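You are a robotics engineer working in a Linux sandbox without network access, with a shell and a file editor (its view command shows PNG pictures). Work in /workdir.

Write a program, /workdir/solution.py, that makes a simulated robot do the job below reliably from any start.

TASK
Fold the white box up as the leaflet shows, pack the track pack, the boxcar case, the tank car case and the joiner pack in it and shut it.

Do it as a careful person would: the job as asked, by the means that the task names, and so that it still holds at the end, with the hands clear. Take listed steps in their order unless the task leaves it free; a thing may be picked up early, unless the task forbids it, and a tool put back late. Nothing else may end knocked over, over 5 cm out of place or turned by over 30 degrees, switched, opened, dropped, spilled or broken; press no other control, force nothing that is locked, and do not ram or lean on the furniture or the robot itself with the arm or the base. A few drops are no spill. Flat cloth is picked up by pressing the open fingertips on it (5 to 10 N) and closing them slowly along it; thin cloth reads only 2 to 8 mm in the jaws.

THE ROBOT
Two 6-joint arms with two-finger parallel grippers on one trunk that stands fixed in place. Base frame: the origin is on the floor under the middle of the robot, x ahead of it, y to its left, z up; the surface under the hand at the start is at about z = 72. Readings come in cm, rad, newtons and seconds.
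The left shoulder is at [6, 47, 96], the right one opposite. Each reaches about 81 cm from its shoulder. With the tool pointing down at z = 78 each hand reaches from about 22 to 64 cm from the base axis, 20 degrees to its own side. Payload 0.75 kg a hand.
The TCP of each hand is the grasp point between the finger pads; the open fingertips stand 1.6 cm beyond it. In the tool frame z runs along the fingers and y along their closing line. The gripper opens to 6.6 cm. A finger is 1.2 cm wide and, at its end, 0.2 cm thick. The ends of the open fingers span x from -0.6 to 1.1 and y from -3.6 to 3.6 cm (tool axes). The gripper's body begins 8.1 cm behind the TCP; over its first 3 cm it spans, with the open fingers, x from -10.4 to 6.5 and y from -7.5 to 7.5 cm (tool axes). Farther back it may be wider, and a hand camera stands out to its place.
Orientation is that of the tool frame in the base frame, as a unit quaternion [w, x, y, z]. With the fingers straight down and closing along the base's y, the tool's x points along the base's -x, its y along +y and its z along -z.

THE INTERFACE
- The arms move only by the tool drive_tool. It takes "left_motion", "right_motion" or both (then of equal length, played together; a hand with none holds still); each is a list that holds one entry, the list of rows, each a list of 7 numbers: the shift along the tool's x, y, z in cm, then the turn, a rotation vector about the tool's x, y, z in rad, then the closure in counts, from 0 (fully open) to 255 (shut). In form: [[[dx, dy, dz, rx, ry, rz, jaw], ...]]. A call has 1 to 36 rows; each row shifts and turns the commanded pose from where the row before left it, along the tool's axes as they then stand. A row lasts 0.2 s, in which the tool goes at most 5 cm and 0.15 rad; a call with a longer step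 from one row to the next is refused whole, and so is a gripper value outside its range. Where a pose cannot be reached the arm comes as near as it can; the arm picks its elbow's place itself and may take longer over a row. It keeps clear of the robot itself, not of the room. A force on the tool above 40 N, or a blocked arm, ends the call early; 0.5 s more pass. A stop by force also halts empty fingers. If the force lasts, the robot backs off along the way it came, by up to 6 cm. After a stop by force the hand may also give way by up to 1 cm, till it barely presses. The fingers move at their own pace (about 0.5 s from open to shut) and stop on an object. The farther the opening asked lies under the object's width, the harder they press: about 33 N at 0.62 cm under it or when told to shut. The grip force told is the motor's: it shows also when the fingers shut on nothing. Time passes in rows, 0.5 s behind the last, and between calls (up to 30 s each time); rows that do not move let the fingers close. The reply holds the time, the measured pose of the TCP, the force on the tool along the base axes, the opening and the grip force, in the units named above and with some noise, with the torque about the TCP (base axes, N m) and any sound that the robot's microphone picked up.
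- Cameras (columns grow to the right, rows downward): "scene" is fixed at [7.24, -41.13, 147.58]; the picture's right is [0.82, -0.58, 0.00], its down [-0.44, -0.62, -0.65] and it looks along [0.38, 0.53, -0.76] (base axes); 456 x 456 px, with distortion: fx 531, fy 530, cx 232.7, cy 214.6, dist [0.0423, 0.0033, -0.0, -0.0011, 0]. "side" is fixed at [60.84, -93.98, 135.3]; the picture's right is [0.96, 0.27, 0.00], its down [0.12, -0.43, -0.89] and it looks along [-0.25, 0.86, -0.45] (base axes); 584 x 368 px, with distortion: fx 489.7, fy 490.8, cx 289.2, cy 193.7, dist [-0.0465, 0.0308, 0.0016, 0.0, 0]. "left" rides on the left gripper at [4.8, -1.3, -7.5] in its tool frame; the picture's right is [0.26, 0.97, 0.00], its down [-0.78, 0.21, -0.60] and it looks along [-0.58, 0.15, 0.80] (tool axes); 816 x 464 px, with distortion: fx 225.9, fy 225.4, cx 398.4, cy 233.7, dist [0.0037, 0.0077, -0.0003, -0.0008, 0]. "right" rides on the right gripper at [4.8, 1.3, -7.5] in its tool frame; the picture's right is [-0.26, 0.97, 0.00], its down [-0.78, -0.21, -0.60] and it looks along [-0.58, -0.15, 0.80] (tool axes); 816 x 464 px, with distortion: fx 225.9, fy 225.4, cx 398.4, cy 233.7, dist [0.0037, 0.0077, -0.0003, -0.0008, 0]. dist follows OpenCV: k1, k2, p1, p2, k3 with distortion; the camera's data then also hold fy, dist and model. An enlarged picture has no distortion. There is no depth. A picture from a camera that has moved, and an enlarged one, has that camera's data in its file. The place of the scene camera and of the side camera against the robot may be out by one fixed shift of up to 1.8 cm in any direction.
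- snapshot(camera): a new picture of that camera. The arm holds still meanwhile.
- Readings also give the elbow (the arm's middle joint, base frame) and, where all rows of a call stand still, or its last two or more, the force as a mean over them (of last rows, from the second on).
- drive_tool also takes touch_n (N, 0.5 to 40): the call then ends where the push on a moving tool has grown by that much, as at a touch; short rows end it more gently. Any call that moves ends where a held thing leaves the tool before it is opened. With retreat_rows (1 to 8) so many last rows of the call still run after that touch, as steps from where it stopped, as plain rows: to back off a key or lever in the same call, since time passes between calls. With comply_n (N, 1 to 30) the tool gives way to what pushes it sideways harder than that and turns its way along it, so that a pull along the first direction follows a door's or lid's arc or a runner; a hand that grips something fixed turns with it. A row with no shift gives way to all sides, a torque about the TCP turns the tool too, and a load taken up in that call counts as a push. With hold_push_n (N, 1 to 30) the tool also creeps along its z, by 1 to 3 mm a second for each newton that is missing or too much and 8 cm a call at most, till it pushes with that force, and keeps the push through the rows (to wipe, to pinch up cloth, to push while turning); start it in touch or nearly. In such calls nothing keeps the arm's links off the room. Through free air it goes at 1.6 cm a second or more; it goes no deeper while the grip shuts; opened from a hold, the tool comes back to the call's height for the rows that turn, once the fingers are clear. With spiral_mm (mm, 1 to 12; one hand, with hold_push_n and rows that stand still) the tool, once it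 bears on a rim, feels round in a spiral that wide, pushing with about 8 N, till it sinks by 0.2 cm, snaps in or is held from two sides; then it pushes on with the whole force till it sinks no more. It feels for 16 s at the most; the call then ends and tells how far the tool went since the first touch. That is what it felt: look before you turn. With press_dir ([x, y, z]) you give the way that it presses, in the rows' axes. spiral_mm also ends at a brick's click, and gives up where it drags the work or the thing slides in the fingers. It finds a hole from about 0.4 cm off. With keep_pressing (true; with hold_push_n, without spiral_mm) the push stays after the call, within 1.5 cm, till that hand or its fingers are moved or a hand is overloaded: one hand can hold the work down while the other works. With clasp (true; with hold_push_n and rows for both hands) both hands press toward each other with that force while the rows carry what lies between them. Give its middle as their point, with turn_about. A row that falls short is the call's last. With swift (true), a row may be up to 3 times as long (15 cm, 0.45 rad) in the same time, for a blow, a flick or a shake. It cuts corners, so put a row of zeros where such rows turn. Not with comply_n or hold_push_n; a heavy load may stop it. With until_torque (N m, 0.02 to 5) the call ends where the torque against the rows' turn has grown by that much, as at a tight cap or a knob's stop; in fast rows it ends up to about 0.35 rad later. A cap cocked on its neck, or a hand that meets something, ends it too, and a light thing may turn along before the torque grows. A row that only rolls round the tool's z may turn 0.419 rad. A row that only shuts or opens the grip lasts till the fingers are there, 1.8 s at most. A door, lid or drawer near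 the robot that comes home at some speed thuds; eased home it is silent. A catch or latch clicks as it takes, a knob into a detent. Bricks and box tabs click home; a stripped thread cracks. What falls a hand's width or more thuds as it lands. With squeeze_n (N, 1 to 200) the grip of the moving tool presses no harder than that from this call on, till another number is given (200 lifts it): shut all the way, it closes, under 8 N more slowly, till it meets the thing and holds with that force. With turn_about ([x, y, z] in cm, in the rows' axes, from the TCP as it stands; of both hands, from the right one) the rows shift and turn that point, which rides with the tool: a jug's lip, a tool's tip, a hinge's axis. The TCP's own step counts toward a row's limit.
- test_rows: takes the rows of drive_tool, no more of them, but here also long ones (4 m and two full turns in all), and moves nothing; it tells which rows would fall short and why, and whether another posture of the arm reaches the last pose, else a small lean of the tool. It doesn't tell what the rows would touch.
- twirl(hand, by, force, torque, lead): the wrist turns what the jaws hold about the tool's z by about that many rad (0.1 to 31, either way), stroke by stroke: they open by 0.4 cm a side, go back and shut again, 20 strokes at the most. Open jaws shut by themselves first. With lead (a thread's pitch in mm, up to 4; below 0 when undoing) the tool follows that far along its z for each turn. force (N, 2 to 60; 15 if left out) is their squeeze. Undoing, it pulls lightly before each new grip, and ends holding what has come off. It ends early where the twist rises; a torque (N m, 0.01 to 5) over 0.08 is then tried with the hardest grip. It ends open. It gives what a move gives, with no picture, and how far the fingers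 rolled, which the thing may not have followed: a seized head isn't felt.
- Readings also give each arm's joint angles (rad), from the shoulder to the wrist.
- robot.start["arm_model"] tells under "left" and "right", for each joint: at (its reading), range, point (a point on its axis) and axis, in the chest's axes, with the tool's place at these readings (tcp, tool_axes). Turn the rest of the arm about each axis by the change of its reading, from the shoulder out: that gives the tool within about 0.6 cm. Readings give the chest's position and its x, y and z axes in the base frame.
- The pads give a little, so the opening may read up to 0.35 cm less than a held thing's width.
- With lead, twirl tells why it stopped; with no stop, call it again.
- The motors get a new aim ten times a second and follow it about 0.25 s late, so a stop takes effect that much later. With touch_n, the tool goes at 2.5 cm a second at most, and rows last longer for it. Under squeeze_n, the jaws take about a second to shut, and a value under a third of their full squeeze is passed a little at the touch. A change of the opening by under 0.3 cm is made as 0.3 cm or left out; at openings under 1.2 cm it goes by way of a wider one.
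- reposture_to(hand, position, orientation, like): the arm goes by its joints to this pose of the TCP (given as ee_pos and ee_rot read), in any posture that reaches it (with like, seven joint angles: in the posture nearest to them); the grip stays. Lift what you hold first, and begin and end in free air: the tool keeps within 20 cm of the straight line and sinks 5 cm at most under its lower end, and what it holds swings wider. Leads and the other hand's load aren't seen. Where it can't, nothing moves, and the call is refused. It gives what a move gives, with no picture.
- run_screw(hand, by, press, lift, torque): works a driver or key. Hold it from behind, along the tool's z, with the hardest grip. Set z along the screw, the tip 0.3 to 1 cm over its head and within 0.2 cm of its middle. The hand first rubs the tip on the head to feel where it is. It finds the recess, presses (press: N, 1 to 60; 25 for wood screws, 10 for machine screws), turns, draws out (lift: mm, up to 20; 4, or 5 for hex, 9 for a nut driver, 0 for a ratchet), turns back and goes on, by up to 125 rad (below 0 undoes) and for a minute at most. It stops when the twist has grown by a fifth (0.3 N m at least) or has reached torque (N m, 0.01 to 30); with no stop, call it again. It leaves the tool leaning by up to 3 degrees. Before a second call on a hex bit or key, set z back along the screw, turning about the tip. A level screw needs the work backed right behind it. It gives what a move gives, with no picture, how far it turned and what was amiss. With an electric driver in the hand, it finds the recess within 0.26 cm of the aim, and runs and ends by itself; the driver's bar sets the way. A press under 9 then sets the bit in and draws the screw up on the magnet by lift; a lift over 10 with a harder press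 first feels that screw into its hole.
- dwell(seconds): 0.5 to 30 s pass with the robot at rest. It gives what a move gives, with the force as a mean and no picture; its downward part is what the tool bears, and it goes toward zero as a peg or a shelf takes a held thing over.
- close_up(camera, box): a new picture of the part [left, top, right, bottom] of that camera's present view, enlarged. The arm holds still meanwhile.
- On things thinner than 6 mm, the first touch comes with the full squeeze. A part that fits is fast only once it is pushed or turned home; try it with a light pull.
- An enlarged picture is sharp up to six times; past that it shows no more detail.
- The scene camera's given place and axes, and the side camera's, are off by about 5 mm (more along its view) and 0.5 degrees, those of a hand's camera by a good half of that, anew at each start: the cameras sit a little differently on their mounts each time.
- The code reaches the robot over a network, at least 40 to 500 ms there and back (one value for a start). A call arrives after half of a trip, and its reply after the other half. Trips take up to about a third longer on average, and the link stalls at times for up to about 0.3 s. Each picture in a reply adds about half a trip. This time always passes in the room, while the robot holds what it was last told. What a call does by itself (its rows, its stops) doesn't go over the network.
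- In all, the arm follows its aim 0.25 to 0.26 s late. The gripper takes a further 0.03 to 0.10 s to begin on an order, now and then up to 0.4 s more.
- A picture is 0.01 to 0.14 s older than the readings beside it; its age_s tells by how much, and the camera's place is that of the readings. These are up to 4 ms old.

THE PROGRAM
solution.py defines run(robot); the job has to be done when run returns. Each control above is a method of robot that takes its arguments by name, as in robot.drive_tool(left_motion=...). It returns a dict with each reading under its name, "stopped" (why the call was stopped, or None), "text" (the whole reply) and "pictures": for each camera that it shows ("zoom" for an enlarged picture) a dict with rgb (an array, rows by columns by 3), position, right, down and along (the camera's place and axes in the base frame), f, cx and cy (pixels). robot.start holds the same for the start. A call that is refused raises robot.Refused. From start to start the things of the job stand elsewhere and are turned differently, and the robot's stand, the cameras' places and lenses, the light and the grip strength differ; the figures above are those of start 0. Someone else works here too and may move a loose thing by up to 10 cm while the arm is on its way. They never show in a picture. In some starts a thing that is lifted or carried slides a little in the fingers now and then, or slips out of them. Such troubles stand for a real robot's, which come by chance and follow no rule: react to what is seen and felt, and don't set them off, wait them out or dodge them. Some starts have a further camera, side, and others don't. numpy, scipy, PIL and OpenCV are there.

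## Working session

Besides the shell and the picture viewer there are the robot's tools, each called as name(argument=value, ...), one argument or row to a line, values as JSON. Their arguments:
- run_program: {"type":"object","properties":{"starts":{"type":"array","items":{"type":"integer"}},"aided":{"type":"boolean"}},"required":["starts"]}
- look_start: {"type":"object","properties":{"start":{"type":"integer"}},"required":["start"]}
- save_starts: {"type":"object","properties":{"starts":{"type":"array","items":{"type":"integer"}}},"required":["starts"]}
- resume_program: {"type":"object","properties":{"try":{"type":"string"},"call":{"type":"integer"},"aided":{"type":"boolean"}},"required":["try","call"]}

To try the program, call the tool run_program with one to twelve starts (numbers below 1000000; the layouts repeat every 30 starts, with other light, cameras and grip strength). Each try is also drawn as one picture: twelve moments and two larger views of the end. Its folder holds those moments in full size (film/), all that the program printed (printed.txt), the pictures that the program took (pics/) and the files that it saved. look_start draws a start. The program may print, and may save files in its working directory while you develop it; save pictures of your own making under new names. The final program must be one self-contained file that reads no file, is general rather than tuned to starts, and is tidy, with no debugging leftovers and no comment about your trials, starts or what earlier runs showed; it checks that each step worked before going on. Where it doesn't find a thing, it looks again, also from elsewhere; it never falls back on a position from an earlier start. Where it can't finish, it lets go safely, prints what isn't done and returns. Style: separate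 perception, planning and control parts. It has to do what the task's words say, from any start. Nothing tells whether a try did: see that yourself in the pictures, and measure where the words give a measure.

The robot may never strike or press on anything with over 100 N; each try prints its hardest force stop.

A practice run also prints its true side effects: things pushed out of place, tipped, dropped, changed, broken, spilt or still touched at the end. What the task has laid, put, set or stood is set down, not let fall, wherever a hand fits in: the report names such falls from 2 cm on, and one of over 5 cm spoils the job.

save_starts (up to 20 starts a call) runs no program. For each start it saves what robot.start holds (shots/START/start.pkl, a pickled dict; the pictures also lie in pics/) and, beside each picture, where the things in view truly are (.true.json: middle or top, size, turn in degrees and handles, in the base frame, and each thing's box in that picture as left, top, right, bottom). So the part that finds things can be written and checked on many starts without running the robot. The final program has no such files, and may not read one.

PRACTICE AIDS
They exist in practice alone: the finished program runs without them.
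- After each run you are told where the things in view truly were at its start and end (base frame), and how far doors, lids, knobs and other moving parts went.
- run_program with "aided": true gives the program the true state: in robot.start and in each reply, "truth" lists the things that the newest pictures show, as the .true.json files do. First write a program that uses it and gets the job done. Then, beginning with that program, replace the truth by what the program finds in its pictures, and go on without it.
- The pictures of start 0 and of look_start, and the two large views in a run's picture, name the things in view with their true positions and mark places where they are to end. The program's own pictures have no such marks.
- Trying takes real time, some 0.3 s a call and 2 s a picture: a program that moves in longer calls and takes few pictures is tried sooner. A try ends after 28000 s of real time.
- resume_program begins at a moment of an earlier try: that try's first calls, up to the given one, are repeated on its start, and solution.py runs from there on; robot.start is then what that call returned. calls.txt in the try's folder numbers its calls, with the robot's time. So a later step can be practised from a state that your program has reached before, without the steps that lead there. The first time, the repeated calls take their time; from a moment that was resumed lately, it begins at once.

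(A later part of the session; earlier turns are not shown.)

```bash
cd /workdir; cat dev/f/e_job.py
```

```text
# ======================================================================================================================
# The job
# ======================================================================================================================


class Bench:
    """Knows where everything is, and gets hands and box to where the steps need them."""

    def __init__(self, robot):
        self.rig = Rig(robot)
        self.left, self.right = self.arms = self.rig.arms
        self.ways = Repertoire(*self.arms)
        self.box = self.room = None
        self.views, self.doubts, self.samples, self.lookouts = [], (), {}, {}
        self.attempt = 0

    def other(self, arm):
        return self.right if arm is self.left else self.left

    def travel(self, arm, goal):
        if arm.adrift and arm.p[2] > 6:
            with contextlib.suppress(Trouble):
                arm.anchor()
        arm.travel(route(self.room, self.box, arm, goal, self.other(arm).hand()))

    def park(self, arm):
        goal = dict(p=np.array([29.0, 47.0 if arm is self.left else -36.0, 25.0]), R=DOWN, w=OPEN)
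        if np.linalg.norm(arm.p - goal['p']) > 3:
            self.travel(arm, goal)

    def looks(self, arm, goals):
        views = []
        for goal in goals:
            self.travel(arm, goal)
            views.append(arm.look())
        return views

    def first_looks(self):
        views, shift = [], np.array([-3.0, 4.0, 1.0]) * (0, 1, -1)[self.attempt % 3]
        for arm in self.arms:
            arm.anchor()
        for x, ys, spins in ((36, (30, -20), (0, 0)), (40, (25, -22), (-90, 90)), (40, (42, -5), (70, -70))):
            goals = {arm: dict(q=arm.solve(np.array([x, y, 24.0]) + shift, turn(Z, spin) @ DOWN), w=OPEN)
                     for arm, y, spin in zip(self.arms, ys, spins)}
            self.rig.play(goals, STILL, STILL, step=4, swing=0.13)
            views += [arm.look() for arm in self.arms]
        self.samples = dict(zip(self.arms, views))
        return views

    def survey(self):
        """Finds the flat blank, and calibrates both arms on it. Then maps what stands around it."""
        eyes = [arm.eye for arm in self.arms]
        for eye in eyes:
            eye.learn(0 * eye.values)
        views = self.first_looks()
        box, matches = find_blank(views)
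        matches = [edges for edges in matches if edges.convincing()]
        if len(matches) < 2:
            raise Trouble('the flat box is not to be seen')
        self.box = calibrate(box, matches, eyes, (8, 3, 1, 1))
        self.map_room(views)
        for arm in self.arms:
            self.park(self.other(arm))
            for goal in self.lookouts[arm].varied(self.box, self.samples[arm], 8):
                views += self.looks(arm, [goal])
                matches += [edges for edges in [align(self.box, views[-1])] if edges.convincing()]
                self.box = calibrate(self.box, matches, eyes, (3, 1))
        for reach in (3, 2):
            matches = [Edges(self.box, view).match(reach) for view in views]
            self.box = calibrate(self.box, matches, eyes, (0.7,))
        if any(sum(edges.convincing() for edges in matches if edges.view.eye is eye) < 7 for eye in eyes):
            raise Trouble('the views of the flat box do not agree')
        self.map_room(views)
        self.views = views[-2:]

    def map_room(self, views):
        for arm in self.arms:
            balance(arm.eye, self.box, views)
            arm.p, arm.R = arm.kin.forward(arm.q)
        board = BOARD.find(views, 0.0)
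        self.room = Room(*find_table(views, self.box, board), find_leaflet(views, self.box))
        self.room.slabs['board'] = board
        for name in PACKS:
            self.spot(name, views)
        self.lookouts = {arm: Lookouts(arm, self.room) for arm in self.arms}

    def spot(self, name, views, near=None):
        """Notes where the views show the board or a pack, if they show it clearly."""
        board, floor = self.room.slabs['board'], Slab((18.2, 16.9, FLOOR), place=self.box.place)
        slab = find_pack(name, views, (board, floor), near) if name in PACKS else BOARD.find(views, 0.0, board.place)
        if slab.clearness > 0.3:
            self.room.slabs[name] = slab
        return slab.clearness > 0.3

    def seek(self, names, views=()):
        """Finds things in the views, or else looks where they were last seen, then further and further around."""
        slabs, middle = self.room.slabs, (self.box.place + 42 * X) / 2
        for looked, spread in enumerate((3, 12, 24, 24, 0)):
            if not (names := [name for name in names if not (views and self.spot(name, views))]):
                return
            if not spread:
                raise Trouble(f'the {names[0]} is not to be seen')
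            places = [slabs[name].place if name in slabs and looked < 2 else middle for name in names]
            cells = around(2 * Z, (spread, spread, 0), (spread / 2, spread / 2, 1))
            points = np.concatenate([cells + place * [1, 1, 0] for place in places])
            arm = self.left if (points[:, 1].mean() > 8) != (looked == 3) else self.right
            self.park(self.other(arm))
            goals = self.lookouts[arm].over(points, self.box, self.samples[arm], self.other(arm).hand(), 2 + looked)
            views = self.looks(arm, goals)

    def expect(self, angles, *doubts):
        """Notes the angles that a move should leave, and the creases (dicts of name to range) to look at after it."""
        self.box, self.doubts = self.box.but(angles), doubts

    def observe(self, arm):
        """Looks at the box till its place and the creases in doubt are known."""
        names, views, spots = [name for ranges in self.doubts for name in ranges], [], []
        for looked in range(3):
            goals = self.lookouts[arm].telling(self.box, names, self.samples[arm], self.other(arm).hand(), spots)
            views, spots = views + self.looks(arm, goals), spots + [goal['p'] for goal in goals]
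            for wide in False, True:
                box = track(self.box, views, self.doubts, wide)
                evidence = Evidence(box, views)
                lenient = looked == 2 and self.attempt >= 2
                known = not any(map(evidence.denies, names)) if lenient else all(map(evidence.confirms, names))
                if known and evidence.share() > 0.6 - 0.05 * looked:
                    self.box, self.views, self.doubts = box, views, ()
                    return
        raise Trouble('the box does not look as expected')

    def approach(self, arm, goal):
        """Goes to a pose above the work, and makes sure that the box is still where it was seen."""
        self.travel(arm, goal)
        seen = self.box
        if likeness(seen, arm.look()) > 0.37:
            return
        self.observe(arm)
        if np.abs((self.box.place - seen.place) * [1, 1, 0.3]).max() > 0.6:
            raise Trouble('the box is no longer where it was')
        self.travel(arm, goal)

    def arrange(self, *needs, wishes=(), near=None):
        """Moves the box, if need be, to where each list of ways has an easy one. Gives the best of the first list."""
        for moves in range(4):
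            choosy = self.attempt >= 2 and not moves
            if near is None and not choosy and self.room.standing(needs, self.box) > FAIR / (1 + 2 * moves):
                break
            place = self.room.site(self.box, needs, self.ways.movers(self.box), wishes, near, 0.1 if choosy else 0.4)
            if np.allclose(place, self.box.place):
                break
            self.shift(place)
            near = None
        return self.room.choose(needs[0], self.box)

    def shift(self, place):
        start, ends = self.box, np.array([self.box.place, place])
        way = max(self.ways.movers(start), key=lambda way: self.room.fitness(way, start, ends).min())
        path = [start.moved(ends[0] + (ends[1] - ends[0]) * t) for t in steps(0, 1, 0.25)]
        gap = min(self.room.slabs['board'].outside(border(box)).min() for box in [start, *path])
        self.park(self.other(way.arm))
        if isinstance(way, Drag):
            self.drag(way, path)
        else:
            self.pinch(way)
            self.box = path[-1]
            way.arm.go(*[way.pose(box, 3.4) for box in path], STILL, STILL, step=1.5, swing=0.06)
            way.arm.settle()
            way.arm.let_go(4.5)
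        self.observe(way.arm)
        if gap < 1:
            self.seek(['board'], self.views if gap > 0.2 else ())
            self.seek(self.room.unpacked())

    def abut(self, way):
        """Brings the fingertips up to the board's edge."""
        self.travel(way.arm, way.pose(-1, 6))
        way.arm.go(way.pose(-1, 0.8), STILL)
        way.arm.settle()
        way.arm.go(way.pose(-0.8), way.pose(-0.2), STILL, step=0.5)
        way.arm.settle()

    def drag(self, way, path):
        """Drags the flat blank. If the board lies on it, the other hand stops the board from coming along."""
        arm, other, board = way.arm, self.other(way.arm), self.room.slabs['board']
        covered = border(self.box)[board.outside(border(self.box)) < 0.2]
        self.approach(arm, way.pose(self.box, 6))
        if len(covered):
            stop = self.room.push(self.ways.pushes(other, board, 0), self.box.origin - path[-1].origin, covered.mean(0))
            self.abut(stop)
        arm.land(way.pose(self.box), 18 if len(covered) else 12)
        self.box = path[-1]
        arm.go(*map(way.pose, path), STILL, step=1.2)
        arm.settle(1)
        arm.go(dict(p=arm.pose()[0], F=0 * Z), dict(p=arm.pose()[0] + 2 * Z))
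        if len(covered):
            other.go(stop.pose(-1), stop.pose(-1, 6))
            self.park(other)

    def pinch(self, way):
        arm = way.arm
        self.approach(arm, dict(backed(way.pose(self.box), 4.2), w=3.0))
        arm.settle()
        arm.go(way.pose(self.box), step=1)
        arm.go(dict(w=0), STILL, squeeze_n=200)

    def withdraw(self):
        """Opens the jaws a little and draws both hands back from whatever they are at."""
        for arm in self.arms:
            for distance in (7, 4, 2):
                with contextlib.suppress(Trouble):
                    if arm.p[2] < 20:
                        arm.let_go(distance, min(OPEN, max(arm.width, 1) + 1))
                    break

    def look_afresh(self):
        """After trouble: hands off, and nothing is taken for granted about the box's place and its loose flaps."""
        self.withdraw()
        if self.views:
            self.doubts = [ranges if len(ranges) > 1 else {name: FLAPS[name] for name in ranges}
                           for ranges in self.doubts]
            self.park(self.right)
            self.observe(self.left)


class Creasing(Bench):
    """Bends up the flaps whose creases lie on the table."""

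    GAP = 0.55

    @staticmethod
    def springback(angle):
        """Where a crease comes to rest after it was bent this far."""
        return max(0.0, 0.58 * (angle - 12))

    @staticmethod
    def stance(way):
        """How far the outer fingertip stands beyond the flat flap's edge, and the tool's roll."""
        p, R = way.arm.pose()
        return way.out @ (p - way.crease) + way.arm.width / 2 - way.length, np.degrees(np.arcsin(R[:, 2] @ way.out))

    def catch(self, way, lean=-1.3):
        """Stands the open jaws astride a flat flap and closes them on its edge; gives the roll that they end at."""
        arm, p = way.arm, way.crease + way.out * (way.length + self.GAP - OPEN / 2)
        arm.go(dict(p=p + 0.8 * Z, R=way.tool(-3), w=OPEN), STILL, STILL)
        arm.settle()
        for landing in range(3):
            arm.go(dict(p=p, F=-12 * Z), step=0.5)
            gap = self.stance(way)[0]
            if abs(gap - self.GAP) < 0.25 or landing == 2:
                break
            p = p + way.out * (self.GAP - gap)
            arm.go(dict(F=0 * Z), dict(p=p + 0.5 * Z), STILL)
        arm.go(dict(R=way.tool(lean)), STILL)
        arm.bear(22, 28)
        roll, error = lean, lean - self.stance(way)[1]
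        if abs(error) > 0.25:
            roll += 1.3 * error
            arm.go(dict(R=way.tool(roll)), STILL)
        sweep = [dict(R=way.tool(roll + 0.3 * k), p=p - way.out * gap / 2 * min(1, k / 4)) for k in range(1, 7)]
        arm.go(*[goal for move in [dict(w=way.length - 0.4), *sweep] for goal in (move, STILL)], squeeze_n=6)
        return roll + 1.8

    def lift_edge(self, way):
        """Raises a flat flap by the friction on its edge, to leave it a little bent. Tells if the edge held."""
        arm, roll = way.arm, self.catch(way)
        w = arm.width
        inside, held = w / 2 - way.out @ (arm.p - way.crease), w > way.length + 0.05
        for top, squeeze in (2.5, 6), (5, 9), (8, 11), (13, 12), (20, 12):
            if held:
                arm.go(*[way.pose(inside, t, w) for t in steps(roll, top, 1.5)], squeeze_n=squeeze)
                arm.bear(14, 31)
                roll, held = top, arm.width > way.length - 0.2
        w = max(arm.width, way.length)
        arm.go(dict(F=0.7 * arm.F), *[way.pose(inside, t, w) for t in steps(roll, min(roll, 7), 5)],
               *way.release(inside, min(roll, 6), w + 0.5))
        return roll > 13

    def rock(self, way, rest, limit, hold, gap):
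        """Rolls the hand over its inner fingertip, which bends a flap on; from half way up, shuts it to `limit`."""
        arm, length = way.arm, way.length
        inside, start = min(OPEN - gap - length * cosd(rest), length - 0.45), min(2.0, rest - 5)
        height = length * sind(rest - start) - inside * sind(start)

        def lead(roll):
            """The flap's angle against the line between the fingertips."""
            sine = min(1, (height + inside * sind(roll)) / length, sind(rest + (90 - rest) * roll / 46))
            return np.degrees(np.arcsin(sine))

        def span(roll):
            return inside * cosd(roll) + length * cosd(lead(roll))

        def gripping(roll):
            return dict(way.pose(inside, roll, span(roll)), w=span(roll) - np.interp(lead(roll), [45, 65], [0.9, 0.1]))

        tilt = max([10] + [roll for roll in range(10, 47) if roll + lead(roll) <= limit])
        top = tilt + lead(tilt)
        for z in length * sind(rest) + 0.6, 0.6:
            arm.go(dict(way.pose(inside, start, OPEN, z), w=OPEN), STILL, STILL, step=1.5)
            arm.settle(tolerance=0.12)
        arm.go(dict(way.pose(inside, start, OPEN), F=-14 * Z), step=0.5)
        arm.bear(18, 26)
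        arm.go(dict(gripping(start), w=span(start)), gripping(start), STILL, STILL, squeeze_n=9)
        arm.go(*map(gripping, steps(start, tilt, 3.5)))
        if hold and rest > 45:
            narrowest = inside * (cosd(tilt) - sind(tilt) * np.tan(np.radians(limit - 90 - tilt)))
            folds = [dict(way.pose(inside, tilt, w), w=w) for w in steps(span(tilt), max(0.3, narrowest), 0.35)]
            arm.bear(10, 28)
            arm.go(*folds, STILL, STILL, squeeze_n=200)
< truncated lines 310-429 >
...30, 105)})
        self.right.let_go(9)
        self.left.let_go(5)
        self.park(self.right)
        self.observe(self.left)
        if not self.latched():
            raise Trouble('the front wall did not latch')


class Packing(Bench):
    """Raises the back wall, and lays the packs side by side into the open box."""

    def __init__(self, robot):
        super().__init__(robot)
        self.tries, self.spots = collections.Counter(), {name: spot[:2] for name, spot in PLAN.items()}
        self.home = None

    def displacement(self):
        """How far the board is from where it was at first, counting a turn by the way that its ends go."""
        *shift, spin = self.room.slabs['board'].place - self.home
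        return np.hypot(*shift) + 0.15 * abs((spin + 90) % 180 - 90)

    def make_room(self):
        """Pushes the board a little away, if the right hand could hardly reach over it to shut the lid."""
        board, arm = self.room.slabs['board'], self.left
        self.home = board.place if self.home is None else self.home
        distance = 3.7 - self.displacement()
        if self.attempt > 2 or distance < 1.5 or self.room.ample(self.ways.loading(), self.box.but(UPRIGHT)):
            return
        way = self.room.push(self.ways.pushes(arm, board, distance + 1.2), -Y, board.place * [1, 1, 0] - 2 * X)
        self.park(self.right)
        self.abut(way)
        arm.go(dict(F=-4 * Z))
        for depth in steps(0, way.distance, 0.8):
            arm.go(way.pose(depth), STILL, step=0.5)
            arm.bear(1, 8)
            if way.depth() > distance - 0.4:
                break
        back = way.depth() - 0.7
        arm.go(way.pose(back), dict(F=0 * Z), way.pose(back, 6))
        self.observe(arm)
        self.seek(['board'])
        self.seek(PACKS)
        if self.displacement() < 2:
            raise Trouble('the board did not give way')

    def berth(self, *needs, near=None):
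        """Moves the empty box, if need be, to where it can be packed and shut, and these needs are met too."""
        wishes = [list(filter(Stow.fits, self.grasps(name))) for name in PACKS if name in self.room.slabs]
        return self.arrange(*needs, *self.ways.loading(), wishes=wishes, near=near)

    def is_raised(self):
        """Whether the lid stands steeply enough not to weigh the empty box over."""
        return self.box['back wall'] + self.box['lid'] > 41 - 2 * self.attempt

    def raise_back(self):
        """Bends the back wall up, and the lid a little. The wall stays half open for the packing."""
        if self.is_raised():
            return
        scoops, (left, right) = self.ways.scoops(), self.arms
        way = self.arrange(scoops) if self.attempt else self.berth(scoops, near=self.box.place)
        self.park(left)
        self.approach(right, dict(way.clamp(self.box, z=7.5), w=2.5))
        box = self.box
        right.settle()
        right.go(way.clamp(box), step=1)
        right.settle()
        right.go(dict(w=0), STILL, squeeze_n=200)
        self.travel(left, way.behind(box))
        left.settle()
        right.go(way.clamp(box, way.PITCH), STILL, STILL, swing=0.05)
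        left.go(dict(p=box.at(0, 26.5, 4.5)), step=1.5)
        self.expect({'back wall': 37, 'lid': 8}, {'back wall': (0, 70), 'lid': (-5, 35)})
        self.rig.play(*[{left: way.push(box, wall, 0), right: way.clamp(box, way.PITCH * share)}
                        for wall, share in ((20, 1), (30, 1), (40, 0.5), (50, 0))], step=1.5)
        rise = [way.push(box, min(90, angle), max(0, angle - 90)) for angle in steps(50, 115, 5)]
        left.go(*rise, step=1.5)
        self.rig.wait(10)
        left.go(*rise[::-1], *[way.push(box, wall, 0) for wall in steps(55, 20, 5)], way.behind(box), step=1.5)
        right.let_go(6)
        self.park(right)
        self.observe(left)
        if not self.is_raised():
            raise Trouble('the back wall does not stay up')

    def grasps(self, name):
        """Of the ways to stow a pack that can take it from where it lies, the easiest one for each grasp."""
        ways, room = self.ways.stows(name, self.room.slabs[name], self.spots[name]), self.room.holding(self.box)
        for way in ways:
            way.limit = room.access(way)[0]
            if way.pack.base == FLOOR:
                way.limit = min(way.limit, 3 * room.finger_room(way, self.box))
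        ways.sort(key=lambda way: way.limit)
        return list({(way.arm, way.spin, way.lean, way.flip): way for way in ways if way.limit > 0.05}.values())

    def puts(self, name):
        """The ways in which a pack is easy to set down in the box, wherever it lies."""
        ways = self.ways.puts(name, self.room.slabs[name], self.spots[name])
        for way in ways:
            way.limit = self.room.fitness(way, self.box)
        return [way for way in ways if way.limit > 0]

    def sight(self, way):
        """Takes a pack's place from the hand that is about to take it."""
        before = way.pack.place
        if not self.spot(way.name, [way.arm.look()], before):
            raise Trouble(f'the {way.name} is no longer where it was')
        way.pack = self.room.slabs[way.name]
        if np.abs((way.pack.place - before) * [1, 1, 0.15]).max() > 1.5:
            raise Trouble(f'the {way.name} has moved')

    def pick_up(self, way):
        arm = way.arm
        self.park(self.other(arm))
        self.travel(arm, way.take(6))
        self.sight(way)
        arm.go(way.take(2.7), STILL, step=1.2)
        arm.settle()
        self.sight(way)
        arm.go(way.take(2.4), way.take(0.3), STILL, step=1.2)
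        arm.settle()
        arm.go(way.take(), dict(w=0), STILL, STILL, squeeze_n=22)

    @staticmethod
    def holds(way):
        return np.abs(way.arm.width + 0.15 - way.pack.size).min() < 0.5

    def bring(self, way, put):
        """Carries the pack in the jaws up, across and down to a little above where it is to go."""
        arm, goal = way.arm, dict(lifted(put, way.CARRY), w=0)

        def go(*goals):
            if not self.holds(way):
                raise Trouble(f'the {way.name} is not in the jaws')
            arm.go(*goals, STILL, step=2.5)

        go(dict(p=np.r_[arm.p[:2], way.CARRY + 1]))
        go(*route(self.room, self.box, arm, goal, self.other(arm).hand(), way.load()))
        go(dict(p=put['p'] + 7 * Z))
        arm.settle()

    @staticmethod
    def set_down(arm, put):
        arm.go(dict(p=put['p'] + 0.6 * Z), STILL, step=1.2)
        arm.settle()
        arm.go(dict(p=put['p'] - 0.1 * Z), STILL, step=0.4)
        arm.go(*[dict(w=arm.width + play) for play in (0, 0.35, 0.7)], STILL)
        arm.go(dict(p=put['p'] - 3 * put['R'][:, 2]), dict(p=put['p'] - 3 * put['R'][:, 2] + 6 * Z), STILL, step=2)

    def carry(self, way, end):
        """Takes a pack and sets it down to lie as `end`. After any trouble on the way, it is put back."""
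        arm, put = way.arm, way.put(self.box) if end.base == FLOOR else way.take(0, end)
        self.pick_up(way)
        try:
            arm.go(dict(p=arm.p + 1.5 * Z), STILL)
            self.bring(way, put)
            self.set_down(arm, put)
        except Trouble:
            if arm.w == 0 and self.holds(way):
                self.bring(way, way.take())
                self.set_down(arm, way.take())
            raise
        self.room.slabs[way.name] = end

    def stow(self, way):
        self.carry(way, way.laid(self.box))
        view = way.arm.look()
        self.observe(way.arm)
        self.views.append(view)

    def options(self, name):
        """The ways to get on with a pack, straight into the box or first to a better place: kind, rating and deed."""
        grasps = self.grasps(name)
        ratings = {way: self.room.fitness(way, self.box) * (1 - way.winding(self.box) / 15)
                   for way in grasps if way.fits()}
        if ratings:
            way = max(ratings, key=ratings.get)
            yield 'stow', ratings[way], functools.partial(self.stow, way)
        if grasps and self.room.slabs[name].base != FLOOR and (puts := self.puts(name)):
            rating, *move = self.room.holding(self.box).relaying(grasps, puts)
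            yield 'relay', 0.55 * rating, functools.partial(self.carry, *move)

    def advance(self, names):
        """Gets on with the first of these packs that has a fair option, or else with the best. Tells if it could."""
        merit, choice = 0, None
        for name in names:
            for kind, rating, deed in self.options(name):
                if (rating := rating * 0.75 ** self.tries[name, kind]) > merit:
                    merit, choice = rating, (name, kind, deed)
                if merit > 0.65:
                    break
            if merit > 0.2:
                break
        if choice:
            self.tries[choice[:2]] += 1
            choice[2]()
        return bool(choice)

    def correct(self):
        """Lays a pack anew that is in the way of the lid or of the packs still to come. Tells if there was one."""
        packed = self.room.packed()
        cramped = layout(packed, self.box)[1] < 0.5
        for name in sorted(packed, key=lambda name: -stray(name, packed[name], self.box)):
            amiss = leeway(*footprint(packed[name], self.box)) < -0.1
            if (amiss or cramped and stray(name, packed[name], self.box) > 0.8) and self.tries[name, 'stow'] < 4:
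                self.spots = layout({other: pack for other, pack in packed.items() if other != name}, self.box)[0]
                if self.advance([name]):
                    return True
        return False

    def fill(self):
        """Stows pack after pack, till all of them are seen to lie in the box, at a place where it can be shut."""
        if not self.room.packed():
            self.berth()
        for _ in range(20):
            self.seek(list(self.room.packed()), self.views)
            self.seek(self.room.unpacked())
            if self.correct():
                continue
            self.spots, gap = layout(self.room.packed(), self.box)
            if not self.spots:
                seen = self.box
                self.arrange(self.ways.shuts())
                if self.box is seen:
                    return
            elif gap < 0:
                raise Trouble('there is no room left in the box')
            elif not self.advance(list(self.spots)):
                raise Trouble('no hand can reach the packs')
        raise Trouble('the packs do not get into place')


class Shutting(Bench):
    """Shuts the lid, with its wings and its tuck flap inside."""

    def lower_lid(self, way, box):
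        left = self.left
        self.travel(left, way.behind(box))
        walls = [min(20, box['back wall'] - 12), *steps(20, 90, 5)]
        left.go(*[way.push(box, wall, 0) for wall in walls], STILL, step=1.5)
        left.go(*[way.push(box, 90, lid) for lid in steps(0, 48, 4)], STILL, step=1.5)
        left.go(*[way.push(box, 90, lid) for lid in steps(48, 74, 4)], STILL, step=1)
        left.go(way.astride(box, -8, 0), STILL, step=0.8)
        left.go(way.astride(box, -8, 6.55), STILL, step=0.4)
        left.go(way.astride(box, -20, 6.55), way.astride(box, -30, 6.55), swing=0.05)
        left.go(way.hinge(box), STILL, STILL, step=0.4)
        left.settle()

    def tuck_in(self, way, box):
        left, right = self.arms
        touch = way.vee(box, 23, box['lid flap'])
        right.go(way.stop(box, -13, 5.5), way.stop(box, -14, 12.5), backed(touch, 4), backed(touch, 2), STILL, STILL)
        right.settle()
        right.go(touch, STILL, step=0.5)
        for gape, tuck in (23, 72), (23, 90), (22, 110), (16, 110), (11.5, 106):
            right.go(way.vee(box, gape, tuck), STILL, STILL, step=0.3)
            right.settle()
        right.go(way.press(box, 20, 4.6), way.press(box, 15, 6.5), STILL, step=0.5, swing=0.06)
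        right.go(way.press(box, 15, 6.5, 2.2), dict(F=-5 * Z), STILL, STILL, step=0.4)
        self.rig.wait(10)
        left.go(dict(p=left.p - 5 * left.R[:, 2]), step=0.7)
        right.go(dict(F=0 * Z), dict(p=right.p + 3 * Z), step=0.4)

    def is_shut(self):
        return self.box['back wall'] + self.box['lid'] > 177

    def shut(self):
        if self.is_shut():
            return
        ways = self.ways.shuts()
        way = self.room.choose(ways, self.box) if self.room.best(ways, self.box) > 0.1 else self.arrange(ways)
        self.park(self.left)
        self.approach(self.right, way.stop(self.box, -12.5, 7.5))
        box = self.box
        self.right.go(way.stop(box, -10.5, 4.5), STILL)
        self.right.settle()
        self.right.go(way.stop(box), step=0.7)
        self.right.settle()
        self.expect({'back wall': 60, 'lid': 40}, {'back wall': (30, 90), 'lid': (5, 100)})
        self.lower_lid(way, box)
        self.tuck_in(way, box)
        self.expect({'back wall': 88, 'lid': 93}, *self.doubts)
        self.park(self.right)
        self.observe(self.left)
        if not self.is_shut():
            raise Trouble('the lid does not stay shut')


class Job(Folding, Packing, Shutting):
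    def agenda(self):
        flap = functools.partial(functools.partial, self.raise_flap)
        return {'find the box': self.survey,
                'make room': self.make_room,
                'raise the right side wall': flap('right side', 83, 152, 10, ['left side']),
                'raise the left side wall': flap('left side', 83, 152, 10),
                'fold the ears in': self.fold_ears,
                'latch the front wall': self.fold_front,
                'fold the right wing': flap('right lid wing', 92, 165, 8, ['left lid wing', 'lid flap']),
                'fold the left wing': flap('left lid wing', 92, 165, 8, ['lid flap']),
                'fold the tuck flap': flap('lid flap', 42, 104),
                'raise the back wall': self.raise_back,
                'pack the box': self.fill,
                'shut the lid': self.shut}

    def achieve(self, name, step):
        """Tries a step till it has worked, with a fresh look after any trouble. Tells if it has."""
        for attempt in range(9):
            self.attempt = attempt
            try:
                if attempt:
                    self.look_afresh()
                step()
                return True
            except (Trouble, ValueError) as trouble:
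                print(f'Trying to {name}: {trouble}')
        return False

    def work(self):
        """Does the steps in their order and clears the hands. Gives the names of the steps that are left undone."""
        agenda = self.agenda()
        undone = list(itertools.dropwhile(lambda name: self.achieve(name, agenda[name]), agenda))
        self.withdraw()
        for arm in self.arms if self.views else ():
            with contextlib.suppress(Trouble):
                self.park(arm)
        return undone


def run(robot):
    undone = Job(robot).work()
    print('Not done: ' + ', '.join(undone) if undone else 'The box is folded, packed and shut.')
```

```bash
cd /workdir; cat dev/f/d_control.py; cat tools/ed.py; cat dev/mk2.sh
```

```text
# ======================================================================================================================
# Control
# ======================================================================================================================

FRICTION = np.array([4.5, 10, 7, 3, 3, 5]) * 1e-3
STIFFNESS = np.array([80.0, 270, 240, 30, 80, 20])
STILL = {}


class Arm:
    """Moves one hand through goals, making up for joint offsets, sag, friction and give.

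    A goal is a dict with any of: p and R (pose) or q (joint angles), w (opening), F (force to exert).
    """

    def __init__(self, rig, name):
        self.rig, self.name = rig, name
        self.nominal = Kinematics(rig.reply['arm_model'][name], np.round(rig.reply['chest position']) - TABLE)
        self.eye = Eye(self.nominal, rig.reply['pictures'][name], *self.reading())
        self.w, self.adrift = OPEN, True
        self.sync()

    @property
    def kin(self):
        return self.eye.kin

    def reading(self):
        R = Rotation.from_quat(np.roll(self.rig.reply[self.name + '_ee_rot'], -1)).as_matrix()
        return np.array(self.rig.reply[self.name + '_ee_pos']) - TABLE + TIP * R[:, 2], R

    def joints(self):
        return self.nominal.inverse(*self.reading())

    def pose(self):
        return self.kin.forward(self.joints())

    @property
    def width(self):
        return self.rig.reply[self.name + '_grip_width']

    def sync(self):
        """Takes the measured pose as the one aimed at, as the robot does after a stop."""
        self.q, self.command = self.joints(), self.reading()
        self.p, self.R = self.pose()
        self.F, self.lead, self.bias = np.zeros(3), np.zeros(6), np.zeros(6)

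    def anchor(self):
        """Rises a little with an absolute command, from which the rows' steps count."""
        self.sync()
        q = self.solve(self.p + Z, self.R)
        tip, R = self.aim(q, self.F)
        self.rig.call('reposture_to', hand=self.name, position=(tip - TIP * R[:, 2] + TABLE).tolist(),
                      orientation=np.roll(Rotation.from_matrix(R).as_quat(), 1).tolist(),
                      like=list(self.rig.reply[self.name + '_joint angles']))
        self.q, self.p, self.command, self.adrift = q, self.p + Z, (tip, R), False

    def solve(self, p, R):
        q = self.kin.inverse(p, R)
        if self.kin.margin(q) < -0.03:
            raise Trouble(f'the {self.name} hand cannot reach {np.round(p, 1)}')
        return q

    def aim(self, q, force):
        """The pose to command so that the joints truly come to `q` while the fingertips exert `force`."""
        p, R, points, axes = self.kin.chain(q)
        upper, fore, hand = unit(points[2] - points[1]), unit(points[3] - points[2]), R[:, 2]
        levers = np.array([0 * hand, 18 * upper + 6 * fore + 3 * hand, 11 * fore + hand, 7 * hand, 6 * hand, 0 * hand])
        sag = (np.cross(levers, -Z) * axes).sum(1) * 1e-3
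        give = np.cross(axes, p - points) @ force / 100 / STIFFNESS
        return self.nominal.forward(q - sag + give + self.lead + self.bias)

    def row_count(self, goal, step, swing):
        if 'q' in goal:
            change = np.abs(goal['q'] - self.q)
            return max(change[:3].sum() * 60 / step, change[3:].sum() / swing / 1.5)
        return max(np.linalg.norm(goal.get('p', self.p) - self.p) / step,
                   np.linalg.norm(rotvec(self.R.T @ goal.get('R', self.R))) / swing,
                   np.linalg.norm(goal.get('F', self.F) - self.F) / 10)

    def aims(self, goal, count):
        """The commanded poses and openings that lead to a goal in `count` even steps."""
        p, R = self.kin.forward(goal['q']) if 'q' in goal else (goal.get('p', self.p), goal.get('R', self.R))
        w, force, twist = goal.get('w', self.w), goal.get('F', self.F), rotvec(self.R.T @ R)
        start, aims = self.q, []
        for t in np.arange(1, count + 1) / count:
            if 'q' in goal:
                q = start + (goal['q'] - start) * t
            else:
                q = self.solve(self.p + (p - self.p) * t, self.R @ rotation(twist * t))
            if np.abs(q - self.q).max() > 1:
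                raise Trouble(f'the {self.name} wrist would have to flip')
            self.lead, self.q = np.clip(self.lead + 3 * (q - self.q), -FRICTION, FRICTION), q
            aims.append((*self.aim(q, self.F + (force - self.F) * t), self.w + (w - self.w) * t))
        self.p, self.R, self.w, self.F = p, R, w, force
        return aims

    def encode(self, aims):
        rows = []
        for p, R, w in aims:
            (p0, R0), self.command = self.command, (p, R)
            shift = R0.T @ (p - TIP * R[:, 2] - p0 + TIP * R0[:, 2])
            rows.append(np.r_[shift, rotvec(R0.T @ R), np.clip(255 * (1 - w / OPEN), 0, 255)].tolist())
        return [rows]

    def go(self, *goals, **options):
        self.rig.play(*[{self: goal} for goal in goals], **options)

    def settle(self, rounds=2, tolerance=0.1):
        """Works off what the joints' friction has left of the way."""
        for _ in range(rounds):
            if np.linalg.norm(self.pose()[0] - self.p) < tolerance:
                return
            error = self.q - self.joints()
            lead = np.sign(error) * FRICTION
            off = np.abs(error) > 1e-3 * np.array([1, 1, 1, 2, 2, 4])
            gain = np.where(np.abs(lead - self.lead) < 0.5 * FRICTION, 0.9, 0.4)
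            self.bias, self.lead = self.bias + off * gain * error, np.where(off, lead, self.lead)
            self.go(STILL)

    def bear(self, low, high):
        """Changes the downward push, if it has to, so that it reads between `low` and `high`."""
        felt = self.rig.reply[self.name + '_force'][2]
        if not low <= felt <= high:
            self.go(dict(F=self.F + (felt - np.clip(felt, low + 2, high - 2)) * Z))

    def land(self, goal, push):
        """Comes down on something and presses on it."""
        self.go(lifted(goal, 1.4), STILL)
        self.settle()
        self.go(dict(goal, F=-push * Z), step=0.7)

    def let_go(self, distance, w=2.5):
        self.go(dict(w=w), STILL, dict(p=self.p - distance * self.R[:, 2], F=0 * Z), step=1.5)

    def travel(self, goals):
        self.bias = np.zeros(6)
        self.go(*goals, STILL, STILL, step=4, swing=0.13)

    def hand(self):
        return self.p + hand_points(self.w) @ self.R.T

    def look(self):
        return View(self.rig.call('snapshot', camera=self.name)['pictures'][self.name], self.eye, self.width)


class Rig:
    """Both arms, and the line to the robot."""

    def __init__(self, robot):
        self.robot, self.reply = robot, robot.start
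        self.left, self.right = self.arms = Arm(self, 'left'), Arm(self, 'right')
        self.clicks = 0

    def call(self, name, **arguments):
        try:
            reply = getattr(self.robot, name)(**arguments)
        except self.robot.Refused as refusal:
            raise Trouble(str(refusal)) from None
        if 't' in reply:
            self.reply = reply
            self.clicks += ''.join(re.findall('heard.*', reply['text'])).count('click')
        return reply

    def wait(self, seconds):
        self.call('dwell', seconds=seconds)

    def play(self, *stages, step=3.0, swing=0.1, **options):
        """Plays stages, each a dict of arm to goal, with at most `step` cm and `swing` rad a row."""
        aims = {arm: [] for arm in self.arms if any(arm in stage for stage in stages)}
        before = {arm: dict(vars(arm)) for arm in aims}
        try:
            for stage in stages:
                rows = max(arm.row_count(stage.get(arm, STILL), step, swing) for arm in aims)
                count = max(1, int(np.ceil(rows - 1e-6)))
                for arm in aims:
                    aims[arm] += arm.aims(stage.get(arm, STILL), count)
        except Trouble:
            for arm in aims:
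                vars(arm).update(before[arm])
            raise
        self.send(aims, options)

    def send(self, aims, options):
        while any(aims.values()):
            aims = self.split(aims)
            reply = self.call('drive_tool', **{arm.name + '_motion': arm.encode(aims[arm][:36]) for arm in aims},
                              **options)
            done = 36
            if reply['stopped'] and 'left the tool' in reply['stopped']:
                done = min(int(re.search(r'row (\d+)', reply['stopped'])[1]), max(map(len, aims.values())) - 1)
                for arm in self.arms:
                    arm.command = arm.reading()
            elif reply['stopped'] or 'out of reach' in reply['text']:
                for arm in self.arms:
                    arm.sync()
                    arm.adrift = True
                raise Trouble(reply['stopped'] or 'a pose was out of reach')
            aims = {arm: rest[done:] for arm, rest in aims.items()}

    @staticmethod
    def split(aims):
        """Cuts steps that are too long for one row."""
        rows, last = {arm: [] for arm in aims}, {arm: arm.command for arm in aims}
        for targets in zip(*aims.values()):
            moves = {arm: (p - last[arm][0], rotvec(last[arm][1].T @ R), w) for arm, (p, R, w) in zip(aims, targets)}
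            count = 1 + int(max(max(np.linalg.norm(d) / 4.6, np.linalg.norm(r) / 0.145) for d, r, _ in moves.values()))
            for arm, (shift, twist, w) in moves.items():
                p, R = last[arm]
                rows[arm] += [(p + shift * t, R @ rotation(twist * t), w) for t in np.arange(1, count + 1) / count]
                last[arm] = rows[arm][-1][:2]
        return rows


A,B,C,D,E=['/workdir/dev/f/'+x for x in 'a_geometry.py b_perception.py c_planning.py d_control.py e_job.py'.split()]
def sub(f,a,b,n=1):
    s=open(f).read(); assert s.count(a)>=1,(f,a); open(f,'w').write(s.replace(a,b) if n==0 else s.replace(a,b,n))
#!/bin/bash
cd /workdir/dev; cat f/[a-z]_*.py "$@" > ../solution.py; cd ..; python3 -c "import runpy; runpy.run_path('solution.py')"
```

```bash
cd /workdir; sed -n 308,432p dev/f/e_job.py
```

```text
            arm.go(*folds, STILL, STILL, squeeze_n=200)
            self.rig.wait(hold)
            arm.go(*folds[::-2])
            top = limit
        back = [roll for roll in steps(tilt, start, 5) if roll + lead(roll) > self.springback(top) + 12] or [tilt]
        arm.go(dict(F=0.5 * arm.F), *map(gripping, back), *way.release(inside, back[-1], span(back[-1]) + 0.7))
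        return self.springback(top)

    def unhand(self, way):
        """After a stop, frees the jaws from a flap without pulling at it."""
        arm, roll = way.arm, self.stance(way)[1]
        inner = arm.pose()[0] - turn(way.axis, roll) @ way.out * arm.width / 2
        inside, z = way.out @ (way.crease - inner), max(inner[2], 0) + 0.25
        opening = [dict(way.pose(inside, roll, w, z), w=w) for w in steps(arm.width, OPEN, 0.5)]
        arm.go(dict(way.pose(inside, roll, arm.width, z), F=0 * Z), *opening, way.pose(inside, 2, OPEN, z),
               way.pose(inside, 2, OPEN, z + 2))

    def raise_flap(self, name, least, limit, hold=0, then=()):
        """Bends a flap again and again, till it stays up at `least` or more. The flaps in `then` come next."""
        rest, stalls = -np.inf, 0
        for _ in range(14):
            rest, stalls = self.box[name], stalls + (self.box[name] < rest + 3)
            if rest >= least:
                return
            way = self.arrange(self.ways.straddles(name), wishes=[self.ways.straddles(later) for later in then])
            self.park(self.other(way.arm))
            self.approach(way.arm, dict(way.aim(self.box).pose(1, 0, OPEN, 7), w=OPEN))
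            way.aim(self.box)
            self.expect({}, {name: FLAPS[name]})
            try:
                if rest < 4.5:
                    expected = 6 * any(self.lift_edge(way) for _ in range(2))
                else:
                    further = (least + 5 - rest) * (rest > 78)
                    expected = self.rock(way, rest, limit + further, hold, 0.75 if stalls % 2 else 0.45)
            except Trouble:
                self.unhand(way)
                raise
            ears = [{ear: (-45, 12)} for ear in PANELS if PANELS[ear][0] == name and expected > 70]
            self.expect({name: expected}, {name: (max(-3, rest - 15), expected + 24)}, *ears)
            self.observe(way.arm)
        raise Trouble(f'the {name} does not stay up')


class Folding(Creasing):
    """Folds the ears in and the front wall over them."""

    def twist(self, way, top):
        """Swings an ear to `top` and keeps it there a while, with the box pinned to the table."""
        arm, pin, rest = way.arm, way.pin, self.box[way.name]
        self.approach(arm, dict(way.pose(self.box, rest, 7.5), w=3.0))
        box = self.box
        arm.settle()
        arm.go(way.pose(box, rest), step=1)
        self.travel(pin.arm, lifted(pin.pose(box), 1.5))
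        pin.arm.settle()
        pin.arm.go(dict(pin.pose(box), F=-10 * Z), step=0.7)
        self.expect({way.name: 90}, {way.name: FLAPS[way.name]})
        arm.go(dict(w=0), STILL, squeeze_n=200)
        arm.go(*[way.pose(box, angle) for angle in steps(rest, top, 7.5)], STILL, STILL, swing=0.14)
        self.rig.wait(4)
        arm.go(*[way.pose(box, angle) for angle in steps(top, 92, 7.5)], dict(w=2.5), STILL, way.pose(box, 92, 7.5),
               swing=0.14)
        pin.arm.go(dict(F=0 * Z), lifted(pin.pose(box), 5))
        self.park(pin.arm)

    def fold_ears(self):
        ears = [self.ways.twists(side, end) for side in (1, -1) for end in (-1, 1)]
        for k, ways in enumerate(ears):
            tries = 0
            while not 85 - self.attempt < (rest := self.box[ways[0].name]) < 99 + self.attempt:
                if (tries := tries + 1) > 3:
                    raise Trouble(f'the {ways[0].name} does not stay in')
                self.park(self.right)
                way = self.arrange(ways, wishes=ears[k + 1:k + 3])
                self.twist(way, 80 if rest > 95 else 154 + 4 * tries)
                self.observe(way.arm)

    def latch(self, way, box):
        """Squeezes the doubled wall and drags its inner half down, till both tabs have clicked into their slots."""
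        arm = way.arm
        arm.settle(3)
        for w, z in (1.8, 1.6), (1.3, 1.3), (0.95, 1.0), (0.6, 0.7):
            arm.go(way.jaws(box, w, z), STILL, STILL, step=0.3)
        arm.go(dict(w=0), STILL, STILL)
        for squeeze in 12, 20, 200, 12, 20, 200:
            arm.go(dict(w=1.0), STILL, way.jaws(box, 1.0, 2.0), STILL, STILL, step=0.5)
            arm.go(dict(w=0), STILL, STILL, squeeze_n=squeeze)
            arm.go(dict(p=arm.p - Z, F=-15 * Z), STILL, STILL, dict(F=0 * Z), step=0.3)
            if self.rig.clicks >= 2:
                return

    def latched(self):
        """Whether the front wall stands, and its tabs were heard or it has been pressed home time and again."""
        return self.box['front wall'] > 80 and (self.rig.clicks >= 2 or self.attempt >= 3)

    def fold_front(self):
        if self.latched():
            return
        shut = {'front wall': 90, 'wall top': 90, 'inner wall': 90}
        end = self.room.site(self.box.but(shut), [self.ways.curls(False)], self.ways.movers(self.box))
        pinch = self.room.choose(self.ways.curls(False), self.box.moved(end)).pinch
        self.arrange(self.ways.curls(True, [pinch]), near=end)
        way = self.room.choose(self.ways.curls(False, [pinch]), self.box.moved(end))
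        self.park(self.right)
        self.pinch(pinch)
        start = self.box
        self.left.go(pinch.pose(start, roll=way.TILT), STILL, STILL, step=1, swing=0.05)
        self.left.settle()
        self.travel(self.right, way.pose(start, way.UNDER[0]))
        self.right.settle()
        self.right.go(way.pose(start, way.UNDER[1]), STILL, STILL, step=0.7)
        self.right.settle()
        path = [(start.moved(start.place + (end - start.place) * key[0]), key) for key in way.RISE + way.OVER]
        self.box = start.moved(end)
        self.expect(shut, {'front wall': (0, 105)}, {'wall top': (0, 105), 'inner wall': (0, 105)})
        self.rig.play(*[{self.left: pinch.pose(box), self.right: way.pose(box, key)} for box, key in path],
                      STILL, STILL, step=0.7, swing=0.06)
        self.latch(way, self.box)
        if self.rig.clicks >= 2:
            self.expect({}, {'front wall': (30, 105)})
        self.right.let_go(9)
        self.left.let_go(5)
        self.park(self.right)
        self.observe(self.left)
```

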